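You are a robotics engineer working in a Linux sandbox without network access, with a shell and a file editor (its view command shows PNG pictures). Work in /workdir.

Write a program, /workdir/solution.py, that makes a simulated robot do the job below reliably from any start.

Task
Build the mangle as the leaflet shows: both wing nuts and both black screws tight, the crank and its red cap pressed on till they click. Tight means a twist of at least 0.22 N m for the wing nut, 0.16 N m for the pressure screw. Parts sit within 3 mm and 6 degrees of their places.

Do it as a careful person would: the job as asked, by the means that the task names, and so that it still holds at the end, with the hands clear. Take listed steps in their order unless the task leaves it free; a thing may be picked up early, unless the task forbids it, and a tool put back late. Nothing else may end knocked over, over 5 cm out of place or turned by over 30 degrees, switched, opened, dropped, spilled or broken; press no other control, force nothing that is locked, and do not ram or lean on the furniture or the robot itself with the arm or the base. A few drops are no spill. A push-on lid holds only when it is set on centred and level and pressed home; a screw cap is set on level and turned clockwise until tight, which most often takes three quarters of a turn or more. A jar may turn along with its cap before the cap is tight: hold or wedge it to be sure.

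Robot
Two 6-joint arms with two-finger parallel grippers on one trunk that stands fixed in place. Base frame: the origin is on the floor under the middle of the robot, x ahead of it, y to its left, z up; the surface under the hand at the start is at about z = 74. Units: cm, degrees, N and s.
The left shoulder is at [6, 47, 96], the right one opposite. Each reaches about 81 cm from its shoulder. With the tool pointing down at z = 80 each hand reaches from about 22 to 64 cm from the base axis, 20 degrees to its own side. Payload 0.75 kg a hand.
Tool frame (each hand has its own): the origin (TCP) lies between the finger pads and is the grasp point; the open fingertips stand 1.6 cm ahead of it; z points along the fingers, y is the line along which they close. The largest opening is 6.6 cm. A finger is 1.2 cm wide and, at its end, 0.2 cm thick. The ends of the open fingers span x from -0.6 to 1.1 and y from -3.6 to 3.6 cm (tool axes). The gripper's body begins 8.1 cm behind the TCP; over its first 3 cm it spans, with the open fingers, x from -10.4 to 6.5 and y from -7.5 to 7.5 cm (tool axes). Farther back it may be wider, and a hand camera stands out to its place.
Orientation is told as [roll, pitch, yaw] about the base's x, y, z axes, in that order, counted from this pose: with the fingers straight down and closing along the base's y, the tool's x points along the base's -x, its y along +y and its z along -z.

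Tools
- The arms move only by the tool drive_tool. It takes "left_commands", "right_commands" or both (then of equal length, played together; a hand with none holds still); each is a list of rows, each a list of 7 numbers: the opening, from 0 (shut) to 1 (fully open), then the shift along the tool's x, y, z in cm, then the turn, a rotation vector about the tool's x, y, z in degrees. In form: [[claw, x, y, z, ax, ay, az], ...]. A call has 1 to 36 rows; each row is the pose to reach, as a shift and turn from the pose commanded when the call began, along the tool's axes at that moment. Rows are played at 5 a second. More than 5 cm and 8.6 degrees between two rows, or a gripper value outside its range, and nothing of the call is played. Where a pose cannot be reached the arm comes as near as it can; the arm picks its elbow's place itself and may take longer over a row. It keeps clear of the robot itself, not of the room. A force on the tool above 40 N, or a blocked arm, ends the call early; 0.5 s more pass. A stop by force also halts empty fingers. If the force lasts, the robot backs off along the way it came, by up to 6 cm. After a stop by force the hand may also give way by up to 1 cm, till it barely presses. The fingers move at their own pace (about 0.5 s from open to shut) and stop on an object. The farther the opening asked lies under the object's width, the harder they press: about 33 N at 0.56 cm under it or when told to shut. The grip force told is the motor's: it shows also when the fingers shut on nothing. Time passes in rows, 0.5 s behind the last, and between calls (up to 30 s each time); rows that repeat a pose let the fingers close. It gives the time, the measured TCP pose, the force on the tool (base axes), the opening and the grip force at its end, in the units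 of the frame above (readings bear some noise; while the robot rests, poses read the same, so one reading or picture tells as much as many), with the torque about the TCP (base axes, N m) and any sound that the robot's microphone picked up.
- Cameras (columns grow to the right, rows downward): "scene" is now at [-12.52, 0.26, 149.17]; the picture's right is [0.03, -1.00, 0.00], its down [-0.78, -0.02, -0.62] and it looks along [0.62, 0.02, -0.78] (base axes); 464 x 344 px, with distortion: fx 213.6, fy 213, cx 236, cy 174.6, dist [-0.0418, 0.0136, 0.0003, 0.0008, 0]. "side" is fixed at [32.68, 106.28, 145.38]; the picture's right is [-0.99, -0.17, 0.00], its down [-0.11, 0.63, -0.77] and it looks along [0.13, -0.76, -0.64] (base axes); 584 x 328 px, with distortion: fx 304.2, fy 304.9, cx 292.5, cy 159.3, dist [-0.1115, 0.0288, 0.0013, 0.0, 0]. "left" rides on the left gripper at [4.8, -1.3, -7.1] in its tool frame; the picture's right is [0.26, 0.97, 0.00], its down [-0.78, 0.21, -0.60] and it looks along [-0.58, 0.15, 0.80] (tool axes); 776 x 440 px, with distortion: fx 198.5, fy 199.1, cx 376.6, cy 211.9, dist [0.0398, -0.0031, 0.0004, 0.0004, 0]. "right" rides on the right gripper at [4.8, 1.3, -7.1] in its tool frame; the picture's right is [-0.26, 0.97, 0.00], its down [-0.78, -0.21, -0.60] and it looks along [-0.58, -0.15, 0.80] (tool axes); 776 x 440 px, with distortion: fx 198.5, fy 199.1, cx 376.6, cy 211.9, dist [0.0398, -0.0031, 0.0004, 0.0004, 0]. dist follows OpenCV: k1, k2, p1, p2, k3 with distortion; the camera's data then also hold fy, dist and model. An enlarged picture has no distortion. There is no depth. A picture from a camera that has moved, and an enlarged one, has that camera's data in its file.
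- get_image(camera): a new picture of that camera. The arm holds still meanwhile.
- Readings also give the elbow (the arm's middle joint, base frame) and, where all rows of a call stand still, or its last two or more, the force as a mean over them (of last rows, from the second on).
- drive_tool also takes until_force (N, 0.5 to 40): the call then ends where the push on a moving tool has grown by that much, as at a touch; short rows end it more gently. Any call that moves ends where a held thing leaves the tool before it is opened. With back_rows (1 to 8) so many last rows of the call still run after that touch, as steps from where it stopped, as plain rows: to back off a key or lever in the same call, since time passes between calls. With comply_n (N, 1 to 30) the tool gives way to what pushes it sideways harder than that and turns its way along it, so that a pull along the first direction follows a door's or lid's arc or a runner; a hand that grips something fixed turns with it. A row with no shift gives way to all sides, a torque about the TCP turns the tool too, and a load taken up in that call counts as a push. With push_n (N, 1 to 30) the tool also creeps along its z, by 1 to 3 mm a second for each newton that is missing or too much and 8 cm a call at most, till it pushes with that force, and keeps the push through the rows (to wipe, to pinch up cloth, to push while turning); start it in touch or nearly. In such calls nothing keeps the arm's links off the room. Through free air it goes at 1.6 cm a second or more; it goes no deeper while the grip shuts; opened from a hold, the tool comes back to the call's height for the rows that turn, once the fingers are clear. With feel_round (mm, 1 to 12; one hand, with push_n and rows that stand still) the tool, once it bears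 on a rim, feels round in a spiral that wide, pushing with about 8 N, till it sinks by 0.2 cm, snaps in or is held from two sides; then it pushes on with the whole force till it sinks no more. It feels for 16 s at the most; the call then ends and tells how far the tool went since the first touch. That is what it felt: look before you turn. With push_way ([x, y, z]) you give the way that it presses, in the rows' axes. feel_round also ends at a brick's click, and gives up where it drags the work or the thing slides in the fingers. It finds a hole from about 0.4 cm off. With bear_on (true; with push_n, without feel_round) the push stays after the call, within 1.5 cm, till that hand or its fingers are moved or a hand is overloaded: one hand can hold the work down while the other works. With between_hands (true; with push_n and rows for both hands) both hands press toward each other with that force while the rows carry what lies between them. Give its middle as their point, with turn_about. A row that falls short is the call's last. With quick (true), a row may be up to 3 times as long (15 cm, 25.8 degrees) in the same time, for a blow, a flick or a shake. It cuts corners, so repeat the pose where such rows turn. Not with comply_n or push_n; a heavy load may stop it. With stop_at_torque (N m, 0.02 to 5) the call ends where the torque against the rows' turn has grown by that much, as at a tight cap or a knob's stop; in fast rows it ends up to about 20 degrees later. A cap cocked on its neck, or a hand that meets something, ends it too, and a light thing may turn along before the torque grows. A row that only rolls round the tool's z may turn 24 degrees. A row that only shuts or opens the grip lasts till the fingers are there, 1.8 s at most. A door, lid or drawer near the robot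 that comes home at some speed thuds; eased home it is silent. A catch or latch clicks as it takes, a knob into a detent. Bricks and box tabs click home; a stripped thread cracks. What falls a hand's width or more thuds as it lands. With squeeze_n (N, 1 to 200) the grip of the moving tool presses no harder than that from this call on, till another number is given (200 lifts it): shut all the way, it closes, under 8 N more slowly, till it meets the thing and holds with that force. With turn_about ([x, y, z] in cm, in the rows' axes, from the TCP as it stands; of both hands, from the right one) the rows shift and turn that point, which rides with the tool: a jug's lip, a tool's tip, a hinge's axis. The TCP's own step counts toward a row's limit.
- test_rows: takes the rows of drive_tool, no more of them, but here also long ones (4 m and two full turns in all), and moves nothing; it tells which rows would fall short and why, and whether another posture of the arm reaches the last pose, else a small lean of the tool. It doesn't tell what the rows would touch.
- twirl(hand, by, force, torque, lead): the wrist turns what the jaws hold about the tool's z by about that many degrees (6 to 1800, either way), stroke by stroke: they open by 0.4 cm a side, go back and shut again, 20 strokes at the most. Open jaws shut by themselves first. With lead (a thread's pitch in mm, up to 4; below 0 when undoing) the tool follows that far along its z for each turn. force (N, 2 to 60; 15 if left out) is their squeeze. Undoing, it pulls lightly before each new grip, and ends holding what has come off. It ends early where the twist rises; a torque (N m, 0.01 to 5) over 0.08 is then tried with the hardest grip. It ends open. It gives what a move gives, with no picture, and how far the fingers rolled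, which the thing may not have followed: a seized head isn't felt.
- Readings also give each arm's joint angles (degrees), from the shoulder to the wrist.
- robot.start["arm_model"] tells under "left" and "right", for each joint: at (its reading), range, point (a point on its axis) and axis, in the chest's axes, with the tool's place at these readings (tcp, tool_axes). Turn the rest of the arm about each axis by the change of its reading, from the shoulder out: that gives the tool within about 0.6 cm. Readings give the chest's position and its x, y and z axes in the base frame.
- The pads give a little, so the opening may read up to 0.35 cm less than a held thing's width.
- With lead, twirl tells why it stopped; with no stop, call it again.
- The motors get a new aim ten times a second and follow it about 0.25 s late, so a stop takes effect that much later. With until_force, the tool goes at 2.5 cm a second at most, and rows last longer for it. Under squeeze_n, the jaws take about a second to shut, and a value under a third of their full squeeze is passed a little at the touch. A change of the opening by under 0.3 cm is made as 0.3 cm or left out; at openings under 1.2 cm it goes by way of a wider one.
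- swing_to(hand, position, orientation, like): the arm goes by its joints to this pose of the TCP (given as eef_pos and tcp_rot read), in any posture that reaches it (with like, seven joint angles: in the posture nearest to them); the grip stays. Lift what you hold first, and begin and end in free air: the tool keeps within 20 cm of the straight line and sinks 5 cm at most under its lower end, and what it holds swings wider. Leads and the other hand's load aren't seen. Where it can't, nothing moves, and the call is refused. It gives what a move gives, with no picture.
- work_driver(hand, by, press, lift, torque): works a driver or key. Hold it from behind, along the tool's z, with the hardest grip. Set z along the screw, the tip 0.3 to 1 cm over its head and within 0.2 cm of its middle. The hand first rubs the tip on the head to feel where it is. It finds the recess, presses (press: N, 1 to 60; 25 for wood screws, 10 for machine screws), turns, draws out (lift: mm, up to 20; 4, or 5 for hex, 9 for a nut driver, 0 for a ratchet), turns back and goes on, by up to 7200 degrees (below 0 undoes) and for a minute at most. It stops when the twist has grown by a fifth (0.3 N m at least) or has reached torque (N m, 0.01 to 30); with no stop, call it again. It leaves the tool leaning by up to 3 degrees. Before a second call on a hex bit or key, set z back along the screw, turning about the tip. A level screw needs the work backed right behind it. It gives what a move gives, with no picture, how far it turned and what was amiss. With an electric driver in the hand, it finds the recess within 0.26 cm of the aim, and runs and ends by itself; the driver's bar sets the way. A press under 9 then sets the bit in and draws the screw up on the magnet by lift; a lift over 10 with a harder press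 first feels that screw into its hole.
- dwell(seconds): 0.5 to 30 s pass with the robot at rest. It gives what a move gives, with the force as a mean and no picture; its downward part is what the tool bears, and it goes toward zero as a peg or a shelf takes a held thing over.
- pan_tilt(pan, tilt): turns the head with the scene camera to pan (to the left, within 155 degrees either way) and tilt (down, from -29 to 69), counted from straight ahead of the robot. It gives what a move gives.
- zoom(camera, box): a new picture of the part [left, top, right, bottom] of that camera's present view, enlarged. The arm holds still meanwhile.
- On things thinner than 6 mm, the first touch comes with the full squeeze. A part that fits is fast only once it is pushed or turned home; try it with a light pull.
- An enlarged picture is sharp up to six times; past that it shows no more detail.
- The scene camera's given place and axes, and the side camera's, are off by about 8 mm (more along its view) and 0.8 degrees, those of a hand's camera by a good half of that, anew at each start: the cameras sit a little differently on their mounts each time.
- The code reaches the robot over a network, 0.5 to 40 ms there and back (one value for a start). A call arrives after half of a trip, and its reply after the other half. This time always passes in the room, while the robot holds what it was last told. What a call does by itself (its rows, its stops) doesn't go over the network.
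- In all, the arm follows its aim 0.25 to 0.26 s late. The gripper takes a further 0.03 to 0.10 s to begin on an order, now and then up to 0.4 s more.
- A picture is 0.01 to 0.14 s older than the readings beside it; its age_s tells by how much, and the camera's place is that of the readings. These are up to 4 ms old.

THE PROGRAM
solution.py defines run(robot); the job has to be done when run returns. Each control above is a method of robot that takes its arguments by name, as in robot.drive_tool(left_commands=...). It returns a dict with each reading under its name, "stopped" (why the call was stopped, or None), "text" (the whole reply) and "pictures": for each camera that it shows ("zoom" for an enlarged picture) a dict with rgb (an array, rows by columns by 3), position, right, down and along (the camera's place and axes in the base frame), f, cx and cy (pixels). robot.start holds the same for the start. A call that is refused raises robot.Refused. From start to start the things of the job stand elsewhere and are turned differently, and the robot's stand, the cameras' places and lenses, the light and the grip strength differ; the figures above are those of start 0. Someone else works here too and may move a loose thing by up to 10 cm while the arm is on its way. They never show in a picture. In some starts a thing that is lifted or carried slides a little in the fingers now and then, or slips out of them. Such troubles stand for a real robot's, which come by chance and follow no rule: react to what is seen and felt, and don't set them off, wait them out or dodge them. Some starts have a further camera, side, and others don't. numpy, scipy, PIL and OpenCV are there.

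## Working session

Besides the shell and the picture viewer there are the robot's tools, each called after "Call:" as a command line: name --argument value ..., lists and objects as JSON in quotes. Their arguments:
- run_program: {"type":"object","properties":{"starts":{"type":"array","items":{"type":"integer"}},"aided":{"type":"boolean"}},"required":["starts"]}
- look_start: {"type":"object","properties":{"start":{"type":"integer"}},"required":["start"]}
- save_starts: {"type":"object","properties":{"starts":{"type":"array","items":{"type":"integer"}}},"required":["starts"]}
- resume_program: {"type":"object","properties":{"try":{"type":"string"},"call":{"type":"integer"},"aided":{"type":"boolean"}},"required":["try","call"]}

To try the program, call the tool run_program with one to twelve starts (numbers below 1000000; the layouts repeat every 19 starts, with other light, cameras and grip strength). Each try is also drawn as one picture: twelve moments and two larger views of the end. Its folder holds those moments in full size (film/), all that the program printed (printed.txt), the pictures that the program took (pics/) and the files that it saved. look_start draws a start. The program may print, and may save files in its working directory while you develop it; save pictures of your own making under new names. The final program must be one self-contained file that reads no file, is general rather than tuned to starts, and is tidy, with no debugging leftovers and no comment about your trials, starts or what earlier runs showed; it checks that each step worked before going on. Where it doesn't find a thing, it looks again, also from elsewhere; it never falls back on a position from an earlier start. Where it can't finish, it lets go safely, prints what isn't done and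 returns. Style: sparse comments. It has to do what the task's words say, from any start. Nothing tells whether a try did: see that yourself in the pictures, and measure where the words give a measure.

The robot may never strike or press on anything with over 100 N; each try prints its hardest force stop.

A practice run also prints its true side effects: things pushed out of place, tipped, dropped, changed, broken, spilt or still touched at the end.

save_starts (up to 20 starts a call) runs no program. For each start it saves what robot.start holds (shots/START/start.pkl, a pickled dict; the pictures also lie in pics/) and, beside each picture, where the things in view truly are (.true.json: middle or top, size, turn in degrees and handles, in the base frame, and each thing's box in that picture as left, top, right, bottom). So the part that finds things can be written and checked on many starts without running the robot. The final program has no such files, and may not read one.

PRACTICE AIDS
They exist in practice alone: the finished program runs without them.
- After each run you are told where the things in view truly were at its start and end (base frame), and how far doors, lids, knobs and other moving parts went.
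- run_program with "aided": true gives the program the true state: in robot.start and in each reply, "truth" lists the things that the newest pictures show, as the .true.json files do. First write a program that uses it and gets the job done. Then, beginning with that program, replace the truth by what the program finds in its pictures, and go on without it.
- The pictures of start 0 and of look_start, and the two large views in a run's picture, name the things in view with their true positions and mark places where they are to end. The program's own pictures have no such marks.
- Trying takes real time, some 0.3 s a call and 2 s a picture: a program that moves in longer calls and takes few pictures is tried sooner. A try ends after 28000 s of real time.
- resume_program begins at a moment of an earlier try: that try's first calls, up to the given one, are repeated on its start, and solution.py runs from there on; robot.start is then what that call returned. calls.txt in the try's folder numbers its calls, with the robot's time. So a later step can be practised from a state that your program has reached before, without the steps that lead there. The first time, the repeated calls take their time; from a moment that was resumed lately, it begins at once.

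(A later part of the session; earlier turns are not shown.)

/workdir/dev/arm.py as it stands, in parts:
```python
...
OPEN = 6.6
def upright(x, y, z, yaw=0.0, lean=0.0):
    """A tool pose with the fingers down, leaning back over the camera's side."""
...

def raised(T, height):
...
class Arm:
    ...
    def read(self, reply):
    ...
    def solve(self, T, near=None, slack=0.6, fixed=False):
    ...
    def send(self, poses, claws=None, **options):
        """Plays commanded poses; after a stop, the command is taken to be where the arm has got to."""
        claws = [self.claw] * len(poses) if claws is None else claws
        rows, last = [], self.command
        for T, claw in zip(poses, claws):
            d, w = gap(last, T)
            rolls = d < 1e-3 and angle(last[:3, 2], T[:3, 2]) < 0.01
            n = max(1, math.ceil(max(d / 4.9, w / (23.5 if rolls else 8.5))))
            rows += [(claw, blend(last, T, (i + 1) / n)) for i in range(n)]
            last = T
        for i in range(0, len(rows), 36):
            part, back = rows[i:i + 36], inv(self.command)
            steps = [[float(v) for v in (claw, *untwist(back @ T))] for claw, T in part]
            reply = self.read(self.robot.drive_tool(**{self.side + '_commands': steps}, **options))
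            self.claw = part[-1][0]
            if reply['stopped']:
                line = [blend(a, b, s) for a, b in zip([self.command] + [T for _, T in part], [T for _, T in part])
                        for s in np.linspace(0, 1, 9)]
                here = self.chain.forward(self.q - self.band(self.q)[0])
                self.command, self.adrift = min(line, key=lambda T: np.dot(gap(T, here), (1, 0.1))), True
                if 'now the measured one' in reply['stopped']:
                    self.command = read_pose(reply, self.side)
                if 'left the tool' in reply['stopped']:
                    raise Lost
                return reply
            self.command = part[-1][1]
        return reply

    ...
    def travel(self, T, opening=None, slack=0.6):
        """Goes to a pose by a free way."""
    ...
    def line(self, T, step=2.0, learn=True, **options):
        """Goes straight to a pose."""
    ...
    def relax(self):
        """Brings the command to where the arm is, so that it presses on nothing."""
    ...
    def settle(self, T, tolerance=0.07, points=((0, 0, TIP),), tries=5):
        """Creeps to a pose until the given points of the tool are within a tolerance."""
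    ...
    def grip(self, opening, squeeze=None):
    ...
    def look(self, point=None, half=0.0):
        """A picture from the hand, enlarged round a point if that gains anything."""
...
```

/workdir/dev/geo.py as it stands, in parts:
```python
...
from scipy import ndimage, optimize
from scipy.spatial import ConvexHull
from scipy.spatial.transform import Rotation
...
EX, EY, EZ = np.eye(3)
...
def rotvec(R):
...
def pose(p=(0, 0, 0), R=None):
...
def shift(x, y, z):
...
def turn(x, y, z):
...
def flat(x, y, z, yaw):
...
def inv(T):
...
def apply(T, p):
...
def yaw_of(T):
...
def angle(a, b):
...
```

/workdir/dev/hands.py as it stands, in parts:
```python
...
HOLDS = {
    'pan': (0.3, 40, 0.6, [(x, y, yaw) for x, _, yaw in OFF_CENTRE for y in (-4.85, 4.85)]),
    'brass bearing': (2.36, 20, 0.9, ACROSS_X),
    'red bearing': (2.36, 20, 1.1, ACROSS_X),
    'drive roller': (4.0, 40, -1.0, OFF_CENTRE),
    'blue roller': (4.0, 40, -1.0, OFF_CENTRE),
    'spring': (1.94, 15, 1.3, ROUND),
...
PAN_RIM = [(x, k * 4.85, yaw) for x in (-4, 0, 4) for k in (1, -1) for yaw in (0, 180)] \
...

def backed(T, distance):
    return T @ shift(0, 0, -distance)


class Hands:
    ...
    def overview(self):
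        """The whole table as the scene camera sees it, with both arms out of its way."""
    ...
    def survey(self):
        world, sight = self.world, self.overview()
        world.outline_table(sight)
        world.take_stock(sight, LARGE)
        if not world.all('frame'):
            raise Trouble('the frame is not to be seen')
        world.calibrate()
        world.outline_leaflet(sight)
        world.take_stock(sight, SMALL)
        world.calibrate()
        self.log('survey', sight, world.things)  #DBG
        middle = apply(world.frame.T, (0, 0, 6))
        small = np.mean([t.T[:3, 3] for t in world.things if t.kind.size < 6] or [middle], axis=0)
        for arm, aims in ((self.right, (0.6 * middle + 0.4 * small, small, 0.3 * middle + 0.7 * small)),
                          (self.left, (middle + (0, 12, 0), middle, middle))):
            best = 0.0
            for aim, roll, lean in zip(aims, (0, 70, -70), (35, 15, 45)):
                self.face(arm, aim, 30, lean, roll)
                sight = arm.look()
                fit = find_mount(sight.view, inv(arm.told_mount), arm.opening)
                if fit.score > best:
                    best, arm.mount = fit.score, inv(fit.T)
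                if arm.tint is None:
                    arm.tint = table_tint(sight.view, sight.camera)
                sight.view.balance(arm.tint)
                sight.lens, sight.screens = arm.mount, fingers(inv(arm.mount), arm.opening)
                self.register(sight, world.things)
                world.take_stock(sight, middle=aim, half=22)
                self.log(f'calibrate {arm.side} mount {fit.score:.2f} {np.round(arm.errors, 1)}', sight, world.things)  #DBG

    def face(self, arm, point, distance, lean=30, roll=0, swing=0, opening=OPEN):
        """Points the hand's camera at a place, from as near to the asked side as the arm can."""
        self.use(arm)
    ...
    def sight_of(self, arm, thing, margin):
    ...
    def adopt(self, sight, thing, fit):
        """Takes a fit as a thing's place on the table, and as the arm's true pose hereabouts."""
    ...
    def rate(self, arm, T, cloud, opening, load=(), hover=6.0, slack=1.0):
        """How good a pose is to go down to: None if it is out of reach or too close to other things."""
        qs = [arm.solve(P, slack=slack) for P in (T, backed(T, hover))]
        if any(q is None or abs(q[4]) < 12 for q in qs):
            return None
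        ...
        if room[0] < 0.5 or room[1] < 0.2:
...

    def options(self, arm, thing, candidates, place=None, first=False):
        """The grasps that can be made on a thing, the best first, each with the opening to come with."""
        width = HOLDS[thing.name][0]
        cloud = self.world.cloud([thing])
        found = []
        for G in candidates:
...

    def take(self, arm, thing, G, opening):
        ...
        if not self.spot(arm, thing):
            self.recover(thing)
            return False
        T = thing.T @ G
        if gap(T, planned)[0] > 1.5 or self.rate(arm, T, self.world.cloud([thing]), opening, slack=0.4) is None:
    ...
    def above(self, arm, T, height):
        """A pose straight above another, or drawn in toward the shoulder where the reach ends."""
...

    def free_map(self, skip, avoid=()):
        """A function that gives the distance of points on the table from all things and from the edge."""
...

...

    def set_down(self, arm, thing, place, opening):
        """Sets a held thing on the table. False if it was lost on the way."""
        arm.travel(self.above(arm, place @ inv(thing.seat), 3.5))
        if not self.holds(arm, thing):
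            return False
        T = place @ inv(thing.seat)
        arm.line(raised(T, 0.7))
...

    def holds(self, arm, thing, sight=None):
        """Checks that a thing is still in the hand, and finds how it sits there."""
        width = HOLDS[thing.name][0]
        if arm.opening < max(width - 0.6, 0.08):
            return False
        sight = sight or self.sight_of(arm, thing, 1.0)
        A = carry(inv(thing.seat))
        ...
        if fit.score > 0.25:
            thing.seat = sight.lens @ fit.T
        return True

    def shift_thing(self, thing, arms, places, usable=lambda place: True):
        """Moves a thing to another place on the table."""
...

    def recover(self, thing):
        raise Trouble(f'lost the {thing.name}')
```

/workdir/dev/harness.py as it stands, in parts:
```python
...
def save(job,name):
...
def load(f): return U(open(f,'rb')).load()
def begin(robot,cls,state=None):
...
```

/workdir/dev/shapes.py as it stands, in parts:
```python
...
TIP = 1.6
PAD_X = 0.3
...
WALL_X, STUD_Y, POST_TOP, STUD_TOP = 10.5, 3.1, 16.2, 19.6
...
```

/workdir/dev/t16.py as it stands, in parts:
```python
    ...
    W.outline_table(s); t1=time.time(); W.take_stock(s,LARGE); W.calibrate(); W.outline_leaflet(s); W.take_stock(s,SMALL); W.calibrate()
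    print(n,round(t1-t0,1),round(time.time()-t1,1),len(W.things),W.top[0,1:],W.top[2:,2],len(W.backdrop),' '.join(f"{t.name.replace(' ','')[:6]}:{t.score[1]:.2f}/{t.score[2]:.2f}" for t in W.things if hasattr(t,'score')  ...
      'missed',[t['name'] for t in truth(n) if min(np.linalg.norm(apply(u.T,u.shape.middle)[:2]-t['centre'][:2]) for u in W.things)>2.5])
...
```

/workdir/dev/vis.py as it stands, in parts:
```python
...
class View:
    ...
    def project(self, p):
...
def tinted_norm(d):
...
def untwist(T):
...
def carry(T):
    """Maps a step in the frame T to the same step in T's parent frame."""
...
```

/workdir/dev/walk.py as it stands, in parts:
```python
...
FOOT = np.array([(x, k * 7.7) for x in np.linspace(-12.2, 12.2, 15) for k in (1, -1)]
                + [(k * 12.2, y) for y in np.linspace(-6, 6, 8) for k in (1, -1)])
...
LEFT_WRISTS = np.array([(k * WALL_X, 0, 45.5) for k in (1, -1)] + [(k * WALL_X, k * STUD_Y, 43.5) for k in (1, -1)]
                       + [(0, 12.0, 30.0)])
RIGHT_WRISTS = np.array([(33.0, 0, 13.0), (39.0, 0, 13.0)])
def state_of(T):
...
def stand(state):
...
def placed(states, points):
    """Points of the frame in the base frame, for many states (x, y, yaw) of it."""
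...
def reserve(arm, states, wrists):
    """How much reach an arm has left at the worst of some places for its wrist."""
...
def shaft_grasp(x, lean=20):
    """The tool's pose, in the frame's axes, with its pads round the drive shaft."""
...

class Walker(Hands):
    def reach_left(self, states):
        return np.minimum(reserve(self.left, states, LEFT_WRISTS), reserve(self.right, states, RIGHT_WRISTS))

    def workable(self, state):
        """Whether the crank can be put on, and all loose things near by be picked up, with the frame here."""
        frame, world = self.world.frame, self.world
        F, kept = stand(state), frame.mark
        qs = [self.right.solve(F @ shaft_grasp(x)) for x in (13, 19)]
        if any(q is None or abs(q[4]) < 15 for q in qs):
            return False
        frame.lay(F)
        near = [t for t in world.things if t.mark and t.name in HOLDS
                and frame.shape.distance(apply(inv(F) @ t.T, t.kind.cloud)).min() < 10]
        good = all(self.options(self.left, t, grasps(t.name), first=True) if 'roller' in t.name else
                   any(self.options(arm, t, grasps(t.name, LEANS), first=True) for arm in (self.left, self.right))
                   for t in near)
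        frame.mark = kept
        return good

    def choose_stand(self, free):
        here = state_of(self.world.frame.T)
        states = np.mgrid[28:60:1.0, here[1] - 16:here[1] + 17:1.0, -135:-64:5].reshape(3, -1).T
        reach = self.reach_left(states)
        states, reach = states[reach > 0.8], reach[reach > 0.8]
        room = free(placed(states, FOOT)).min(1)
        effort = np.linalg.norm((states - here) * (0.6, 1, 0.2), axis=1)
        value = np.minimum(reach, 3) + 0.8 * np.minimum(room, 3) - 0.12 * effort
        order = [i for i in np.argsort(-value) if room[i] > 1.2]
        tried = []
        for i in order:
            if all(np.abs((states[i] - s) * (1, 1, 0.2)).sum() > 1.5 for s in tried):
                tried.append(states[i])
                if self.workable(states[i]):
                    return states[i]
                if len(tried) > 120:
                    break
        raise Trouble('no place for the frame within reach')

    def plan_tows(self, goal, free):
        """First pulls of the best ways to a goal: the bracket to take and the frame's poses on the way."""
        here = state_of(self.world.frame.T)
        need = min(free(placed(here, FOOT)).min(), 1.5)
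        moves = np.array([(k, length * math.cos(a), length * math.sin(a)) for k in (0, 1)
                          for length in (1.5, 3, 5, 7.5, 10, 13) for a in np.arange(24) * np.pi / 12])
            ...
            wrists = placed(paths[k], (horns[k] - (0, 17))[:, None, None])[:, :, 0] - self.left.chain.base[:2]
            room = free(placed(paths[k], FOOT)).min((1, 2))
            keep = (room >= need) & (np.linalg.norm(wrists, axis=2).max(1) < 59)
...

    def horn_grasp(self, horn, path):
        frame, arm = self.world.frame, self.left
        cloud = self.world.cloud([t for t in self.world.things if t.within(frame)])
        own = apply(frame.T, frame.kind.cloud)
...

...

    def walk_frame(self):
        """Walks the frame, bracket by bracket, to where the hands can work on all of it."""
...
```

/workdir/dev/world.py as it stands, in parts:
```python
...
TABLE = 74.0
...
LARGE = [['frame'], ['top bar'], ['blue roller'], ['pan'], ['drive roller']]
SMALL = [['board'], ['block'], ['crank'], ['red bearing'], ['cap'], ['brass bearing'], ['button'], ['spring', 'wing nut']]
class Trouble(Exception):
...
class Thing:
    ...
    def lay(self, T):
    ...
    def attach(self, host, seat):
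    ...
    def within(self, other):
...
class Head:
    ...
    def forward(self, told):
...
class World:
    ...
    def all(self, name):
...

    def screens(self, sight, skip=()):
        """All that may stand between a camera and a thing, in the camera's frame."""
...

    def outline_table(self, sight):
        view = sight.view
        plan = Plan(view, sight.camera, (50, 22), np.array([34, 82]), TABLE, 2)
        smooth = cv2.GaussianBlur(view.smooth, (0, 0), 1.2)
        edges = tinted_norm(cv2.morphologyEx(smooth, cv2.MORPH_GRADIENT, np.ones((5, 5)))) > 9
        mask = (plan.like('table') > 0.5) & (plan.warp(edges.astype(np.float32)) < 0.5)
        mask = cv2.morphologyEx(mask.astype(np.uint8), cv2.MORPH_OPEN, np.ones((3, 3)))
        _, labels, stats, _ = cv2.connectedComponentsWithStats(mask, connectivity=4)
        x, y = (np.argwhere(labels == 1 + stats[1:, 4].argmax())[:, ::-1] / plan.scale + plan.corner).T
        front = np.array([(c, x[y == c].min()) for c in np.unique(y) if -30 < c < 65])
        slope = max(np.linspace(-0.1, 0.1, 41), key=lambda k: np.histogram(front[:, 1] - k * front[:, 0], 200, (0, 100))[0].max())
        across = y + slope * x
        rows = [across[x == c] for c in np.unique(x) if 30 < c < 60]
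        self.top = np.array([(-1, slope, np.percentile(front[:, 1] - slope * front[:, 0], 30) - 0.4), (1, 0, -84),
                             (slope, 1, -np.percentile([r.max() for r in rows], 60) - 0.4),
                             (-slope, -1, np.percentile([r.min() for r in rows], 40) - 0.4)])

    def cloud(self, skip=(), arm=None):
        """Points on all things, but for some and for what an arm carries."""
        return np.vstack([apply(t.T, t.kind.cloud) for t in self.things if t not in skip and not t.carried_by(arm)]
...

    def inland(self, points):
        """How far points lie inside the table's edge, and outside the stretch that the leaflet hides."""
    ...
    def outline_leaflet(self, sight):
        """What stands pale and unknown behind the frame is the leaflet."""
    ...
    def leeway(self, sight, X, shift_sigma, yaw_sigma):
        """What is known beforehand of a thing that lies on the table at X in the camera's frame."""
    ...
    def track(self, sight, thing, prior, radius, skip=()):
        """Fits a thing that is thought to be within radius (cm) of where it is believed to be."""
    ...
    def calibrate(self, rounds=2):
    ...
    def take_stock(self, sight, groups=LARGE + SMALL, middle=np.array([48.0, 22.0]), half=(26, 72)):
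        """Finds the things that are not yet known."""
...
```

```bash
cd /workdir/dev; python - <<'E'
s=open('world.py').read()
a=s.index("    def outline_table(self"); b=s.index("    def cloud(self")
s=s[:a]+'''    def outline_table(self, sight):
        """The table's edges are the first long straight lines outward from its middle."""
        view = sight.view
        edges = np.minimum(tinted_norm(cv2.morphologyEx(view.smooth, cv2.MORPH_GRADIENT, np.ones((5, 5)))), 30)

        def lines(out, distances, along, slope):
            out, side = rot((0, 0, slope)) @ out, rot((0, 0, slope + 90)) @ out
            p = distances[:, None, None] * out + along[:, None] * side + TABLE * EZ
            uv = view.project(apply(inv(sight.camera), p.reshape(-1, 3))).reshape(len(distances), -1, 2)
            return np.percentile(cv2.remap(edges, uv.astype(np.float32), None, cv2.INTER_LINEAR, borderValue=30), 15, axis=1)

        sides = ((-EX, np.arange(-33, -17, 0.2), np.arange(-65, 30.0)), (EY, np.arange(62, 106, 0.2), np.arange(-68, -30.0)),
                 (-EY, np.arange(25, 60, 0.2), np.arange(30, 68.0)))
        slope = max(np.arange(-4, 4.1, 0.25), key=lambda slope: lines(*sides[0], slope).sum())
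        self.top = np.array([(1, 0, -84)] + [(*(rot((0, 0, slope)) @ out)[:2], -distances[found.argmax() if found.any() else -1] - 0.2)
                                            for out, distances, along in sides
                                            for found in [lines(out, distances, along, slope) > 9]])

'''+s[b:]
open('world.py','w').write(s)
s=open('t16.py').read()
s=s.replace("W.top[0,1:],W.top[2:,2]","W.top[1,1],W.top[1:,2]")
open('t16.py','w').write(s)
E
python t16.py 0 1 5 7 9 & python t16.py 11 12 15 17; wait
```

```text
11 1.0 9.2 23 0.0 [  22.  -103.   -32.6] 572 driver:0.39/0.70 brassb:0.59/0.45 wingnu:0.64/0.42 wingnu:0.65/0.41 missed []
12 1.4 8.3 23 0.0 [ 27.  -78.4 -55. ] 704 brassb:0.58/0.40 brassb:0.56/0.40 wingnu:0.67/0.41 wingnu:0.61/0.44 missed []
15 1.4 8.8 23 -0.008726535498373935 [  26.  -100.2  -36.4] 792 brassb:0.59/0.46 brassb:0.58/0.44 wingnu:0.58/0.47 wingnu:0.55/0.30 missed []
17 1.0 8.5 23 -0.004363309284746571 [ 22.8 -99.8 -33. ] 726 driver:0.47/0.23 brassb:0.55/0.40 brassb:0.55/0.35 wingnu:0.68/0.41 wingnu:0.65/0.42 missed []
0 1.0 10.0 23 -0.008726535498373935 [ 27.6 -90.8 -47.4] 682 brassb:0.59/0.38 brassb:0.56/0.39 wingnu:0.68/0.40 wingnu:0.64/0.37 missed []
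1 1.1 8.1 23 0.013089595571344441 [ 25.6 -86.8 -49. ] 682 brassb:0.62/0.48 wingnu:0.60/0.44 wingnu:0.62/0.32 missed []
5 1.1 8.6 23 0.004363309284746571 [ 25. -75. -58.] 682 brassb:0.57/0.39 brassb:0.55/0.36 wingnu:0.67/0.45 wingnu:0.59/0.39 missed []
7 1.0 7.6 23 0.0 [ 26.4 -77.  -58.2] 638 brassb:0.60/0.43 wingnu:0.68/0.44 wingnu:0.62/0.44 missed []
9 1.1 6.6 23 0.0 [ 26.  -98.4 -37.4] 506 brassb:0.58/0.43 brassb:0.57/0.41 wingnu:0.62/0.43 wingnu:0.56/0.39 missed []
```

```bash
cd /workdir/dev; python - <<'E'
s=open('hands.py').read()
a=s.index("    def free_map("); b=s.index("    def set_down(")
s=s[:a]+'''    def free_map(self, points):
        """A function that gives the distance of places on the table from some points and from the edge."""
        low, size = np.array([10, -70]), np.array([320, 720])
        taken = np.ones(size, bool)
        cells = np.round((points[:, :2] - low) * 4).astype(int)
        taken[tuple(cells[((cells >= 0) & (cells < size)).all(1)].T)] = False
        grid = np.moveaxis(np.mgrid[:size[0], :size[1]], 0, 2).reshape(-1, 2) / 4 + low
        free = np.minimum(ndimage.distance_transform_edt(taken) / 4, self.world.inland(grid).reshape(size) + 0.7)
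        return lambda p: free[tuple(np.moveaxis(np.clip(np.round((p[..., :2] - low) * 4).astype(int), 0, size - 1), -1, 0))]

    def free_places(self, thing, avoid=None, leftward=0.0):
        """Poses on the table where a thing would lie clear of all others, and how handy they are for the left arm."""
        kind, cloud = thing.kind, self.world.cloud(self.world.parts_of(thing))
        free = self.free_map(cloud if avoid is None else np.vstack([cloud, avoid]))
        tall = cloud[cloud[:, 2] > TABLE + 8]
        grid = np.mgrid[22:64:1.5, -36:96:1.5].reshape(2, -1).T
        spare = 60.0 - np.linalg.norm(grid - self.left.chain.base[:2], axis=1)
        apart = cKDTree(tall[:, :2]).query(grid)[0]
        merit = (0.6 * np.minimum(spare - 0.3 * kind.size, 3.5) + 0.4 * np.minimum(apart, 11) + leftward * np.minimum(grid[:, 1], 70)
                 - 0.02 * np.linalg.norm(grid - thing.T[:2, 3], axis=1) - 0.2 * np.maximum(spare - 32, 0))
        poses, merits = [], []
        for yaw in range(0, 360, 30 if kind.size < 6 else 15):
            outline = apply(turn(0, 0, yaw), kind.cloud)[:, :2]
            outline = outline[np.unique(np.round(outline / 0.8), axis=0, return_index=True)[1]]
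            room = free(grid[:, None] + outline).min(1)
            poses.append(np.tile(flat(0, 0, TABLE + kind.rest, yaw), ((room > 1.8).sum(), 1, 1)))
            poses[-1][:, :2, 3] = grid[room > 1.8]
            merits.append((merit + 0.7 * np.minimum(room, 4))[room > 1.8])
        return np.vstack(poses), np.concatenate(merits)

    def plan_shift(self, thing, places, merits, usable=None):
        """Chooses an arm, a grasp and one of some places for a thing; a usable place if there is any."""
        cloud = self.world.cloud(self.world.parts_of(thing))
        every = [(value, arm, G, opening) for arm in (self.left, self.right) for lean in LEANS
                 for value, G, opening in self.options(arm, thing, grasps(thing.name, lean))[:5]]
        values = np.full((len(every) + 1, len(places)), -np.inf)
        for row, (value, arm, G, _) in zip(values, every):
            wrists = (places @ G @ (0, 0, -arm.chain.hand, 1))[:, :3]
            spare = arm.chain.upper + arm.chain.fore - np.linalg.norm(wrists - arm.chain.base, axis=1)
            aim = np.einsum('ij,ij->i', (places @ G)[:, :2, 0], places[:, :2, 3] - arm.chain.base[:2]) / (81 - spare)
            row[spare > 1.3] = (0.6 * value + merits + 0.4 * np.minimum(spare, 4) - 0.5 * aim)[spare > 1.3]
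        fallback = None
        for _ in range(250):
            i, j = np.unravel_index(values.argmax(), values.shape)
            if np.isinf(values[i, j]):
                break
            _, arm, G, opening = every[i]
            alike = (np.abs(places[:, :2, 3] - places[j, :2, 3]).max(1) < 2) & (places[:, :2, 0] @ places[j, :2, 0] > 0.99)
            values[i, alike] = -np.inf
            if self.rate(arm, places[j] @ G, cloud, opening, hover=4.0) is not None:
                if usable is None or usable(places[j]):
                    return arm, G, opening, places[j]
                fallback = fallback or (arm, G, opening, places[j])
                values[:, alike] = -np.inf
        if fallback is None:
            raise Trouble(f'no way to move the {thing.name}')
        return fallback

'''+s[b:]
a=s.index("    def shift_thing("); b=s.index("    def recover(")
s=s[:a]+'''    def persist(self, thing, action, what):
        """Repeats an action till it works, and looks for the thing whenever it is lost."""
        for _ in range(6):
            try:
                if action():
                    return
            except Lost:
                self.recover(thing)
        raise Trouble(f'could not {what} the {thing.name}')

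    def shift_thing(self, thing, places, usable=None):
        """Moves a thing to another place on the table."""
        def action():
            arm, G, opening, place = self.plan_shift(thing, *places(), usable)
            self.log(f'shift {thing.name} by {arm.side} to {np.round(place[:2, 3])} {yaw_of(place):.0f} lean {angle(G[:3, 2], -EZ):.0f}')  #DBG
            return self.take(arm, thing, G, opening) and self.set_down(arm, thing, place, opening)
        self.persist(thing, action, 'move')

    def bring(self, thing, wanted):
        """Shifts a thing till the left arm can take it with one of the wanted grasps; gives those it can."""
        for _ in range(4):
            found = self.options(self.left, thing, wanted)
            if found:
                return found
            self.shift_thing(thing, lambda: self.free_places(thing),
                             lambda place: self.options(self.left, thing, wanted, place, True))
        raise Trouble(f'the {thing.name} could not be brought within reach')

'''+s[b:]
a=s.index("LEANS = "); b=s.index("def backed(")
s=s[:a]+'''LEANS = (0, 12, 24, 35, 45, -12, -24)


def grasp(x, y, tip, yaw, lean=0.0, pad=PAD_X):
    """The tool's pose, in a thing's frame, with the fingertips at a height."""
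    return upright(x, y, tip + 0.6, yaw, lean) @ shift(-pad, 0, 0.6 - TIP)


def grasps(name, lean=None):
    """The grasps for fitting a thing or, with a lean, those for shifting it."""
    _, _, tip, places = HOLDS[name]
    if lean is not None:
        places = PAN_RIM if name == 'pan' else places
        return [grasp(x, y, tip + 0.004 * abs(lean), yaw, lean) for x, y, yaw in places]
    found = [grasp(x, y, tip, yaw, 0, 0.0 if name in ('wing nut', 'screw') else PAD_X) for x, y, yaw in places]
    return [turn(roll, 0, 0) @ G for roll in (0, 12, -12, 24, -24) for G in found] if 'roller' in name else found


'''+s[b:]
s=s.replace("""            self.recover(thing)
            return False
        T = thing.T @ G""","""            raise Lost
        T = thing.T @ G""")
s=s.replace("""        if not self.holds(arm, thing):
            return False
        T = place @ inv(thing.seat)""","""        self.holds(arm, thing)
        T = place @ inv(thing.seat)""")
s=s.replace('''"""Sets a held thing on the table. False if it was lost on the way."""''','''"""Sets a held thing on the table."""''')
s=s.replace("""        if arm.opening < max(width - 0.6, 0.08):
            return False
""","""        if arm.opening < max(width - 0.6, 0.08):
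            raise Lost
""")
s=s.replace("""            thing.seat = sight.lens @ fit.T
        return True
""","""            thing.seat = sight.lens @ fit.T
""")
s=s.replace("cloud = self.world.cloud([thing])\n","cloud = self.world.cloud(self.world.parts_of(thing) if thing.name != 'block' else [thing])\n")
s=s.replace("""                self.log(f'calibrate {arm.side} mount {fit.score:.2f} {np.round(arm.errors, 1)}', sight, world.things)  #DBG
""","""                self.log(f'calibrate {arm.side} mount {fit.score:.2f} {np.round(arm.errors, 1)}', sight, world.things)  #DBG
        world.outline_table(whole)
        world.outline_leaflet(whole)
""")
s=s.replace("""        world, sight = self.world, self.overview()
        world.outline_table(sight)
        world.take_stock(sight, LARGE)""","""        world, whole = self.world, self.overview()
        world.outline_table(whole)
        world.take_stock(whole, LARGE)""")
s=s.replace("""        world.outline_leaflet(sight)
        world.take_stock(sight, SMALL)
        world.calibrate()
        self.log('survey', sight, world.things)""","""        world.outline_leaflet(whole)
        world.take_stock(whole, SMALL)
        world.calibrate()
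        self.log('survey', whole, world.things)""")
open('hands.py','w').write(s)
s=open('geo.py').read()
s=s.replace("import ConvexHull","import ConvexHull, cKDTree"); open('geo.py','w').write(s)
s=open('world.py').read()
s=s.replace("""    def screens(self""","""    def parts_of(self, thing):
        return [t for t in self.things if t.within(thing)]

    def screens(self""")
open('world.py','w').write(s)

s=open('walk.py').read()
a=s.index("class Walker"); b=s.index("    def plan_tows(")
s=s[:a]+'''class Walker(Hands):
    def reach_left(self, states):
        return np.minimum(reserve(self.left, states, LEFT_WRISTS), reserve(self.right, states, RIGHT_WRISTS))

    def elbow_room(self, skip=()):
        """A function that gives the frame's clearance in each of its states."""
        cloud = self.world.cloud(self.world.parts_of(self.world.frame) + list(skip))
        low, high = self.free_map(cloud[cloud[:, 2] < TABLE + 1.7]), self.free_map(cloud)
        return lambda states: np.minimum(low(placed(states, FOOT)).min(-1), high(placed(states, FOOT * (0.92, 0.83))).min(-1))

    def small_things(self):
        return [t for t in self.world.things if t.mark and t.name in HOLDS and t.kind.size < 6]

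    def can_shift(self, thing):
        return any(self.options(arm, thing, grasps(thing.name, lean), first=True)
                   for lean in LEANS for arm in (self.left, self.right))

    def corridor(self, goal):
        """Points on the stretch of table that the frame sweeps on its way."""
        here = state_of(self.world.frame.T)
        inner = np.mgrid[-12.2:12.3:1.22, -7.7:7.8:1.1].reshape(2, -1).T
        points = placed(here + np.linspace(0, 1, 8)[:, None] * (goal - here), inner).reshape(-1, 2)
        return np.c_[points, np.full(len(points), TABLE)]

    def hindrances(self, state):
        """The small things to be moved before the frame goes here; None if the job could not be done here."""
        frame, F = self.world.frame, stand(state)
        qs = [self.right.solve(F @ shaft_grasp(x)) for x in (13, 19)]
        if any(q is None or abs(q[4]) < 15 for q in qs):
            return None
        kept, swept = frame.mark, cKDTree(self.corridor(state)[:, :2])
        frame.lay(F)
        rollers = all(self.options(self.left, t, grasps(t.name), first=True)
                      for t in self.world.things if t.mark and 'roller' in t.name)
        near = [(swept.query(apply(t.T, t.kind.cloud)[:, :2])[0].min(), t) for t in self.small_things() if rollers]
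        found = [t for d, t in near if d < 1.0 or d < 9 and not self.can_shift(t)]
        frame.mark = kept
        return found if rollers and all(self.can_shift(t) for t in found) else None

    def choose_stand(self):
        here, small = state_of(self.world.frame.T), self.small_things()
        states = np.mgrid[28:60:1.0, here[1] - 16:here[1] + 17:1.0, -135:-64:5].reshape(3, -1).T
        states = np.vstack([here, states[self.reach_left(states) > 0.8]])
        reach, room = self.reach_left(states), self.elbow_room(small)(states)
        walls = placed(states, np.array([(WALL_X, y) for y in (-4, 0, 4)]))
        crowd = sum(np.linalg.norm(walls - t.T[:2, 3], axis=2).min(1) < 8.5 for t in small)
        effort = np.linalg.norm((states - here) * (0.6, 1, 0.2), axis=1)
        value = 1.2 * np.minimum(reach, 3) + 0.8 * np.minimum(room, 2.5) - 0.1 * effort - 0.25 * crowd - (effort > 0)
        value[(room < 1.0) | (reach < 0.8)] = -np.inf
        for _ in range(80):
            state = states[value.argmax()]
            if np.isinf(value.max()):
                break
            found = self.hindrances(state)
            if found is not None:
                return state, found
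            value[np.abs((states - state) * (1, 1, 0.2)).sum(1) < 1.5] = -np.inf
        raise Trouble('no place for the frame within reach')

'''+s[b:]
s=s.replace("def plan_tows(self, goal, free):","def plan_tows(self, goal):")
s=s.replace("""        need = min(free(placed(here, FOOT)).min(), 1.5)
""","""        clearance = self.elbow_room()
        need = min(clearance(here), clearance(goal), 1.3) - 0.1
""")
s=s.replace("room = free(placed(paths[k], FOOT)).min((1, 2))","room = clearance(paths[k]).min(1)")
s=s.replace("cloud = self.world.cloud([t for t in self.world.things if t.within(frame)])","cloud = self.world.cloud(self.world.parts_of(frame))")
a=s.index("    def walk_frame(")
s=s[:a]+'''    def park(self, thing, goal):
        """Moves a thing to the left, out of the way of the frame and of the hands that will work on it."""
        around = apply(stand(goal), np.mgrid[-19:26:1.0, -17:14:1.0, :1].reshape(3, -1).T)
        avoid = np.vstack([self.corridor(goal), around])
        self.shift_thing(thing, lambda: self.free_places(thing, avoid, 0.06),
                         lambda place: self.options(self.left, thing, grasps(thing.name), place, True))

    def walk_frame(self):
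        """Walks the frame, bracket by bracket, to where the hands can work on all of it."""
        frame, goal = self.world.frame, None
        for count in range(16):
            here = state_of(frame.T)
            if count % 4 == 0:
                goal, hindrances = self.choose_stand()
                for thing in hindrances:
                    self.park(thing, goal)
            enough = min(2.0, self.reach_left(goal) - 0.6) if count < 8 else 0.6
            self.log(f'walk {here} reach {self.reach_left(here):.1f} goal {goal} {self.reach_left(goal):.1f}')  #DBG
            if self.reach_left(here) > max(enough, 0.6) and self.hindrances(here) == []:
                return
            tows = ((self.horn_grasp(horn, path), path) for horn, path in self.plan_tows(goal))
            G, path = next((tow for tow in tows if tow[0] is not None), (None, None))
            if G is None:
                break
            self.tow(G, path)
        raise Trouble('the frame could not be brought within reach')
'''
open('walk.py','w').write(s)
E
cat > t18.py <<'E'
import harness,sys,time
from walk import *
class Sim(Walker):
    def log(s,t,*a): print('  ',t,round(time.time()-T0,1))
    def take(s,*a): return True
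    def set_down(s,arm,thing,place,o): thing.lay(place); return True
    def tow(s,G,path): s.world.frame.lay(path[-1]); print('   tow lean',round(angle(G[:3,2],-EZ)),G[:3,3],G[2,0]>0)
J=harness.load(sys.argv[1]); J.__class__=Sim; T0=time.time(); W=J.world; W.hidden=np.array([[0,0,99.]])
if len(sys.argv)>2:
    W.all('board')[1].lay(flat(58.6,78.4,74,2)); W.all('wing nut')[1].lay(flat(56,7,74,5))
bar=W.all('top bar')[0]; here=state_of(W.frame.T); J.park(bar,here-(15,0,0))
J.bring(W.all('pan')[0],grasps('pan')); W.things.remove(W.all('pan')[0])
J.walk_frame()
for n in ('brass bearing','red bearing','spring','button','wing nut','block','cap'):
    for t in W.all(n): J.bring(t,grasps(n)); W.things=[u for u in W.things if not u.within(t)]
E
python t18.py ../runs/017_start7/state_survey.pkl;  python t18.py ../runs/017_start15/state_survey.pkl 1
```

```text
   shift top bar by left to [44. 70.] -150 lean 0 0.2
   shift pan by right to [38.  9.] 105 lean 12 0.5
   walk [ 56.55  11.   -84.78] reach -14.1 goal [  37.   14. -100.] 2.0 0.7
   tow lean 45 [10.5  -7.07  6.49] False
   walk [  50.16   11.21 -103.21] reach -7.7 goal [  37.   14. -100.] 2.0 1.3
   tow lean 45 [-10.5   -7.49   6.07] True
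   walk [ 42.23  10.59 -78.56] reach -5.0 goal [  37.   14. -100.] 2.0 2.0
   tow lean 55 [10.5  -7.5   5.98] True
   walk [ 37.31  13.39 -98.34] reach 1.3 goal [  37.   14. -100.] 2.0 2.6
   tow lean 55 [10.5  -7.5   5.98] True
   walk [  36.72   14.01 -101.32] reach 2.3 goal [  37.     14.01 -100.  ] 2.1 3.4
   shift brass bearing by right to [30. -3.] 0 lean 12 3.8
   shift brass bearing by right to [30. -3.] 0 lean 24 4.3
   shift brass bearing by right to [30. -3.] 0 lean 24 4.7
   shift brass bearing by right to [30. -3.] 0 lean 24 5.2
   shift top bar by left to [37. 75.] -105 lean 0 0.2
   shift pan by right to [56. -4.] 90 lean 12 0.8
   shift pan by left to [37. 32.] 120 lean 35 1.0
   shift red bearing by left to [44. 70.] 120 lean 12 1.3
   shift wing nut by left to [30. 74.] 60 lean 0 1.4
   walk [ 56.87  29.62 -97.57] reach -5.4 goal [  45.     30.62 -105.  ] 4.9 1.4
   tow lean 45 [10.5  -7.49  6.07] True
   walk [  47.26   29.47 -118.51] reach 3.3 goal [  45.     30.62 -105.  ] 4.9 2.1
   tow lean 55 [10.5  -7.5   5.98] True
   walk [  47.4    27.67 -112.75] reach 2.4 goal [  45.     30.62 -105.  ] 4.9 2.8
   shift red bearing by left to [34.  9.] -150 lean 24 3.0
   shift spring by left to [42.  6.] 0 lean 12 3.4
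   shift wing nut by left to [42.  6.] -30 lean 24 3.6
   shift block by right to [34.  0.] 60 lean 0 3.7
   shift cap by left to [38.  6.] 60 lean 45 3.9Traceback (most recent call last):
  File "/workdir/dev/t18.py", line 15, in <module>
    for t in W.all(n): J.bring(t,grasps(n)); W.things=[u for u in W.things if not u.within(t)]
                       ~~~~~~~^^^^^^^^^^^^^
  File "/workdir/dev/hands.py", line 353, in bring
    raise Trouble(f'the {thing.name} could not be brought within reach')
world.Trouble: the brass bearing could not be brought within reach
```

```bash
cd /workdir/dev; python - <<'E'
s=open('hands.py').read()
s=s.replace('''    def plan_shift(self, thing, places, merits, usable=None):
        """Chooses an arm, a grasp and one of some places for a thing; a usable place if there is any."""''','''    def plan_shift(self, thing, places, merits, usable=None):
        """Chooses an arm, a grasp and a place for a thing: a usable one, or else one from which the left arm can go on."""''')
old=s[s.index("        fallback = None\n"):s.index("    def set_down(")]
new='''        tests = [lambda place: True] if usable is None else [usable, lambda place: self.can_shift(thing, [self.left], place)]
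        for test in tests:
            left = values.copy()
            for _ in range(200):
                i, j = np.unravel_index(left.argmax(), left.shape)
                if np.isinf(left[i, j]):
                    break
                _, arm, G, opening = every[i]
                alike = np.abs(places[:, :2, 3] - places[j, :2, 3]).max(1) < 2
                if thing.kind.period:
                    alike &= np.abs(places[:, :2, 0] @ places[j, :2, 0]) > 0.99
                if not test(places[j]):
                    left[:, alike] = -np.inf
                elif self.rate(arm, places[j] @ G, cloud, opening, hover=4.0) is not None:
                    return arm, G, opening, places[j]
                left[i, alike & (places[:, :2, 0] @ places[j, :2, 0] > 0.99)] = -np.inf
        raise Trouble(f'no way to move the {thing.name}')

    def can_shift(self, thing, arms=None, place=None):
        return any(self.options(arm, thing, grasps(thing.name, lean), place, True)
                   for lean in LEANS for arm in arms or (self.left, self.right))

'''
s=s.replace(old,new)
s=s.replace("""    found = [grasp(x, y, tip, yaw, 0, 0.0 if name in ('wing nut', 'screw') else PAD_X) for x, y, yaw in places]
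""","""    if name in IN_SLOTS:
        return [G for lean in (0, 12, 24) for G in grasps(name, lean)]
    found = [grasp(x, y, tip, yaw, 0, 0.0 if name in ('wing nut', 'screw') else PAD_X) for x, y, yaw in places]
""")
s=s.replace("LEANS = (0, 12, 24, 35, 45, -12, -24)\n","LEANS = (0, 12, 24, 35, 45, -12, -24)\nIN_SLOTS = ('brass bearing', 'red bearing', 'spring', 'button')\n")
s=s.replace("""        if any(q is None or abs(q[4]) < 12 for q in qs):""","""        if any(q is None or abs(q[4]) < 12 for q in qs):""")
s=s.replace("""        qs = [arm.solve(P, slack=slack) for P in (T, backed(T, hover))]
""","""        if arm.spare(T) < slack:
            return None
        qs = [arm.solve(P, slack=slack) for P in (T, backed(T, hover))]
""")
open('hands.py','w').write(s)
s=open('walk.py').read()
a=s.index("    def can_shift("); b=s.index("    def corridor(")
s=s[:a]+s[b:]
open('walk.py','w').write(s)
E
python t18.py ../runs/017_start7/state_survey.pkl | tail -22
cat > job.py <<'E'
from walk import *

# ---------------------------------------------------------------- the leaflet's steps

SIDES = (-1, 1)
DRIVE_Z, PRESS_Z, RED_Z, SPRING_Z, BUTTON_Z = 6.0, 10.0, 9.64, 11.84, 13.98
NUDGES = [(0, 0), (0, 0), (0.1, 0), (-0.1, 0), (0, 0.12), (0, -0.12), (0.2, 0), (-0.2, 0)]


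class Job(Walker):
    def loose(self, name):
        """The nearest thing of a kind that is not yet built in."""
        things = [t for t in self.world.all(name) if not t.within(self.world.frame)]
        if not things:
            raise Trouble(f'no {name} to be found')
        return min(things, key=lambda t: np.linalg.norm(t.T[:3, 3] - self.left.chain.base))

    def locate(self, arm):
        """Finds the frame exactly from where the hand is."""
        frame, sight = self.world.frame, arm.look()
        X = inv(sight.camera) @ frame.T
        fit = self.world.track(sight, frame, self.world.leeway(sight, X, 0.2, 0.7), 0.5)
        before = arm.fix  #DBG
        if fit.score < 0.3:
            self.log(f'locate failed {fit.score:.2f}', sight, [frame], fit)  #DBG
            raise Trouble('the frame has moved')
        self.adopt(sight, frame, fit)
        self.log(f'locate {fit.score:.2f} n {fit.count} fix {untwist(inv(before @ arm.forward(arm.q)) @ arm.T)}', sight, [frame], fit)  #DBG
        return sight

    def seatings(self, thing, seat, hover, drop):
        """The grasps from which a thing can be let go at most drop above its seat: value, grasp, seat and height."""
        arm, frame = self.left, self.world.frame
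        cloud, opening = self.world.cloud([thing]), min(HOLDS[thing.name][0] + 0.6, OPEN)
        found, known = [], {}
        for G in grasps(thing.name):
            period = thing.kind.period
            spins = np.arange(0, 360, period) if period else np.array([0, 180]) - yaw_of(G[:, 1:])
            for spin in spins:
                goal = frame.T @ seat @ turn(0, 0, spin) @ G
                key = (np.round(goal, 2) + 0.0).tobytes()
                if key not in known:
                    known[key] = None
                    qs = [arm.solve(raised(goal, h), slack=0.5) for h in (0, hover)]
                    if all(q is not None and abs(q[4]) > 12 for q in qs):
                        rooms = ((h, arm.room(raised(goal, h), cloud, opening)) for h in np.arange(0, drop + 0.01, 0.2))
                        known[key] = next(((-0.6 * h + 0.3 * min(r[0], 1.5) - (qs[0][5] / 140) ** 2, h) for h, r in rooms
                                           if r[0] > 0.4 and r[1] > 0.08), None)
                if known[key]:
                    found.append((known[key][0], G, seat @ turn(0, 0, spin), known[key][1]))
        return found

    def fetch(self, thing, seat, hover, drop=0.0):
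        """Takes a thing in the left hand in a way that suits its seat; gives the seat and the height to let go at."""
        seatings = self.seatings(thing, seat, hover, drop)
        if not seatings:
            raise Trouble(f'no way to put in the {thing.name}')
        best = max(s[0] for s in seatings)
        seatings = [s for s in seatings if s[0] > best - 2.0]
        takes = self.bring(thing, list({id(s[1]): s[1] for s in seatings}.values()))
        _, G, opening, seat, height = max(((value + s[0], G, opening, *s[2:]) for value, G, opening in takes
                                           for s in seatings if s[1] is G), key=lambda option: option[0])
        self.log(f'fetch {thing.name} lean {angle(G[:3, 2], -EZ):.0f} height {height:.1f}')  #DBG
        return (seat, height) if self.take(self.left, thing, G, opening) else None

    def aim(self, arm, thing, seat):
        """The tool's pose that has a held thing at a seat in the frame."""
        return self.world.frame.T @ seat @ inv(thing.seat)

    def sink(self, arm, goal, start, end, step):
        """Lowers the tool from one height over a goal to another, till it meets something; gives the height reached."""
        for height in np.linspace(start, end, math.ceil((start - end) / step) + 1)[1:]:
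            arm.line(raised(goal, height), min(step / 2, 0.5), False)
            over = arm.T[2, 3] - goal[2, 3] - height
            self.log(f'  sink {height:.2f} miss {untwist(inv(self.world.frame.T) @ arm.T @ inv(raised(goal, height)) @ self.world.frame.T)[3:]} {self.world.frame.T[:3, :3].T @ (arm.T - raised(goal, height))[:3, 3]} f {arm.force}')  #DBG
            if over > 0.4:
                break
        return arm.T[2, 3] - goal[2, 3]

    def thread(self, arm, thing, seat, entry, depth, points, nudges=NUDGES):
        """Lines a held thing up over its seat and lowers it till it has gone in by some depth; gives the tool's goal."""
        for nudge in nudges:
            arm.line(raised(self.aim(arm, thing, seat), entry + 0.5), 1.0)
            self.holds(arm, thing, self.locate(arm) if thing.kind.size > 5 else self.locate(arm) and None)
            goal = self.aim(arm, thing, shift(*nudge, 0) @ seat)
            arm.settle(raised(goal, entry + 0.25), 0.05, apply(thing.seat, points), 4)
            if self.sink(arm, goal, entry + 0.25, entry - depth, 0.3) < entry - depth + 0.3:
                return self.aim(arm, thing, seat)
        raise Trouble(f'the {thing.name} does not go in')

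    def release(self, arm, thing, seat, lift):
        arm.relax()
        arm.grip(min(HOLDS[thing.name][0] + 0.7, OPEN))
        thing.attach(self.world.frame, seat)
        arm.line(self.above(arm, arm.T, lift))

    def seated(self, arm, thing, play=(0.1, 0.1, 0.3)):
        """Checks in a picture that a thing sits at its seat."""
        self.locate(arm)
        sight = self.sight_of(arm, thing, 1.0)
        A = carry(pose(R=thing.seat[:3, :3].T))
        prior = np.linalg.inv(A @ np.diag([*play, 1.0, 1.0, 1.0]) ** 2 @ A.T)
        fit = self.world.track(sight, thing, prior, 0.4)
        seen = inv(self.world.frame.T) @ sight.camera @ fit.T
        self.log(f'seated {thing.name} {fit.score:.2f} n {fit.count} off {(seen - thing.seat)[:3, 3]} {rotvec(seen @ inv(thing.seat))}', sight, [thing], fit)  #DBG
        return True

    def drop_in(self, name, seat, entry, hover, drop=0.0, depth=0.6, points=((0, 0, 0),)):
        """Puts a thing in from above; entry is the height over its seat at which it first can catch on something."""
        arm, thing = self.left, self.loose(name)

        def action():
            plan = self.fetch(thing, seat, hover, drop)
            if plan is None:
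                return False
            place, height = plan
            arm.travel(raised(self.aim(arm, thing, place), hover))
            self.locate(arm)
            self.holds(arm, thing)
            goal = self.thread(arm, thing, place, entry, depth, points)
            self.sink(arm, goal, entry - depth, height - 0.1 * (height == 0), 1.5)
            self.release(arm, thing, place, max(hover - height - 2, 3))
            return self.seated(arm, thing)
        self.persist(thing, action, 'put in')

    def put_pan(self):
        arm, pan, seat = self.left, self.loose('pan'), shift(0, 0, 1.2)

        def action():
            plan = self.fetch(pan, seat, 3.0)
            if plan is None:
                return False
            place = plan[0]
            arm.travel(self.aim(arm, pan, shift(0, -14, 3) @ place))
            self.holds(arm, pan, self.locate(arm))
            arm.line(self.aim(arm, pan, shift(0, -12, 2) @ place))
            goal = self.thread(arm, pan, place, 0.9, 0.95, [(8, 4, 0), (-8, -4, 0)])
            self.release(arm, pan, place, 3.0)
            self.seated(arm, pan)
            arm.line(self.world.frame.T @ shift(0, -12, 0) @ inv(self.world.frame.T) @ arm.T)
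            return True
        self.persist(pan, action, 'put in')

    def prepare(self):
        frame, bar, pan = self.world.frame, self.loose('top bar'), self.loose('pan')
        ahead = state_of(frame.T) - (max(frame.T[0, 3] - 35, 0), 0, 0)
        self.park(bar, ahead)
        if not self.seatings(pan, shift(0, 0, 1.2), 3.0, 0):
            self.bring(pan, grasps('pan'))
            self.park(pan, ahead)
            self.walk_frame()

    def put_brass(self):
        for k in SIDES:
            self.drop_in('brass bearing', shift(k * WALL_X, 0, 4.2), 12.0, 16.0, 6.0)

    def put_rollers(self):
        self.drop_in('drive roller', shift(0.07, 0, DRIVE_Z), 2.0, 15.5, depth=1.2)
        self.drop_in('blue roller', shift(0, 0, PRESS_Z), 2.5, 11.5, depth=1.5)

    def put_red(self):
        for k in SIDES:
            self.drop_in('red bearing', shift(k * WALL_X, 0, RED_Z), POST_TOP - RED_Z, 10.6, 2.4)

    def put_springs(self):
        for k in SIDES:
            self.drop_in('spring', shift(k * WALL_X, 0, SPRING_Z), 1.2, 8.4, 0.6)

    def put_buttons(self):
        for k in SIDES:
            self.drop_in('button', shift(k * WALL_X, 0, BUTTON_Z), 0.72, 6.3, 0.4, 0.5)

    def put_bar(self):
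        self.drop_in('top bar', shift(0, 0, POST_TOP), 3.35, 5.0, points=[(k * WALL_X, k * STUD_Y, 0) for k in SIDES])
E
cd ..; cat > solution.py <<'E'
import sys; sys.path.insert(0,'/workdir/dev')
from job import *
import harness
@harness.guard
def run(robot):
    J=harness.begin(robot,Job); J.survey(); J.save('survey'); print(len(J.world.things))
    for step in 'prepare put_pan walk_frame put_brass put_rollers put_red put_springs put_buttons put_bar'.split():
        getattr(J,step)(); J.save(step)
E
```

```text
   shift top bar by left to [44. 70.] -150 lean 0 0.3
   shift pan by right to [38.  9.] 105 lean 12 0.6
   walk [ 56.55  11.   -84.78] reach -14.1 goal [  37.   14. -100.] 2.0 0.7
   tow lean 45 [10.5  -7.07  6.49] False
   walk [  50.16   11.21 -103.21] reach -7.7 goal [  37.   14. -100.] 2.0 1.6
   tow lean 45 [-10.5   -7.49   6.07] True
   walk [ 42.23  10.59 -78.56] reach -5.0 goal [  37.   14. -100.] 2.0 2.4
   tow lean 55 [10.5  -7.5   5.98] True
   walk [ 37.31  13.39 -98.34] reach 1.3 goal [  37.   14. -100.] 2.0 3.1
   tow lean 55 [10.5  -7.5   5.98] True
   walk [  36.72   14.01 -101.32] reach 2.3 goal [  37.     14.01 -100.  ] 2.1 4.0
   shift brass bearing by right to [ 30. -14.] 180 lean 0 4.4
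   shift red bearing by right to [32. -6.] 90 lean 12 4.6
   shift spring by right to [31. -6.] -60 lean 0 5.2
   shift spring by right to [31. -6.] -60 lean 0 5.9
   shift button by right to [31. -6.] 0 lean 0 6.5
   shift button by right to [31. -6.] -60 lean 0 7.2
   shift wing nut by right to [31. -6.] 0 lean 0 7.4
   shift wing nut by right to [31. -6.] 0 lean 12 7.5
   shift block by right to [31. -6.] -90 lean 0 7.6
   shift cap by right to [31. -6.] 0 lean 35 7.8
```

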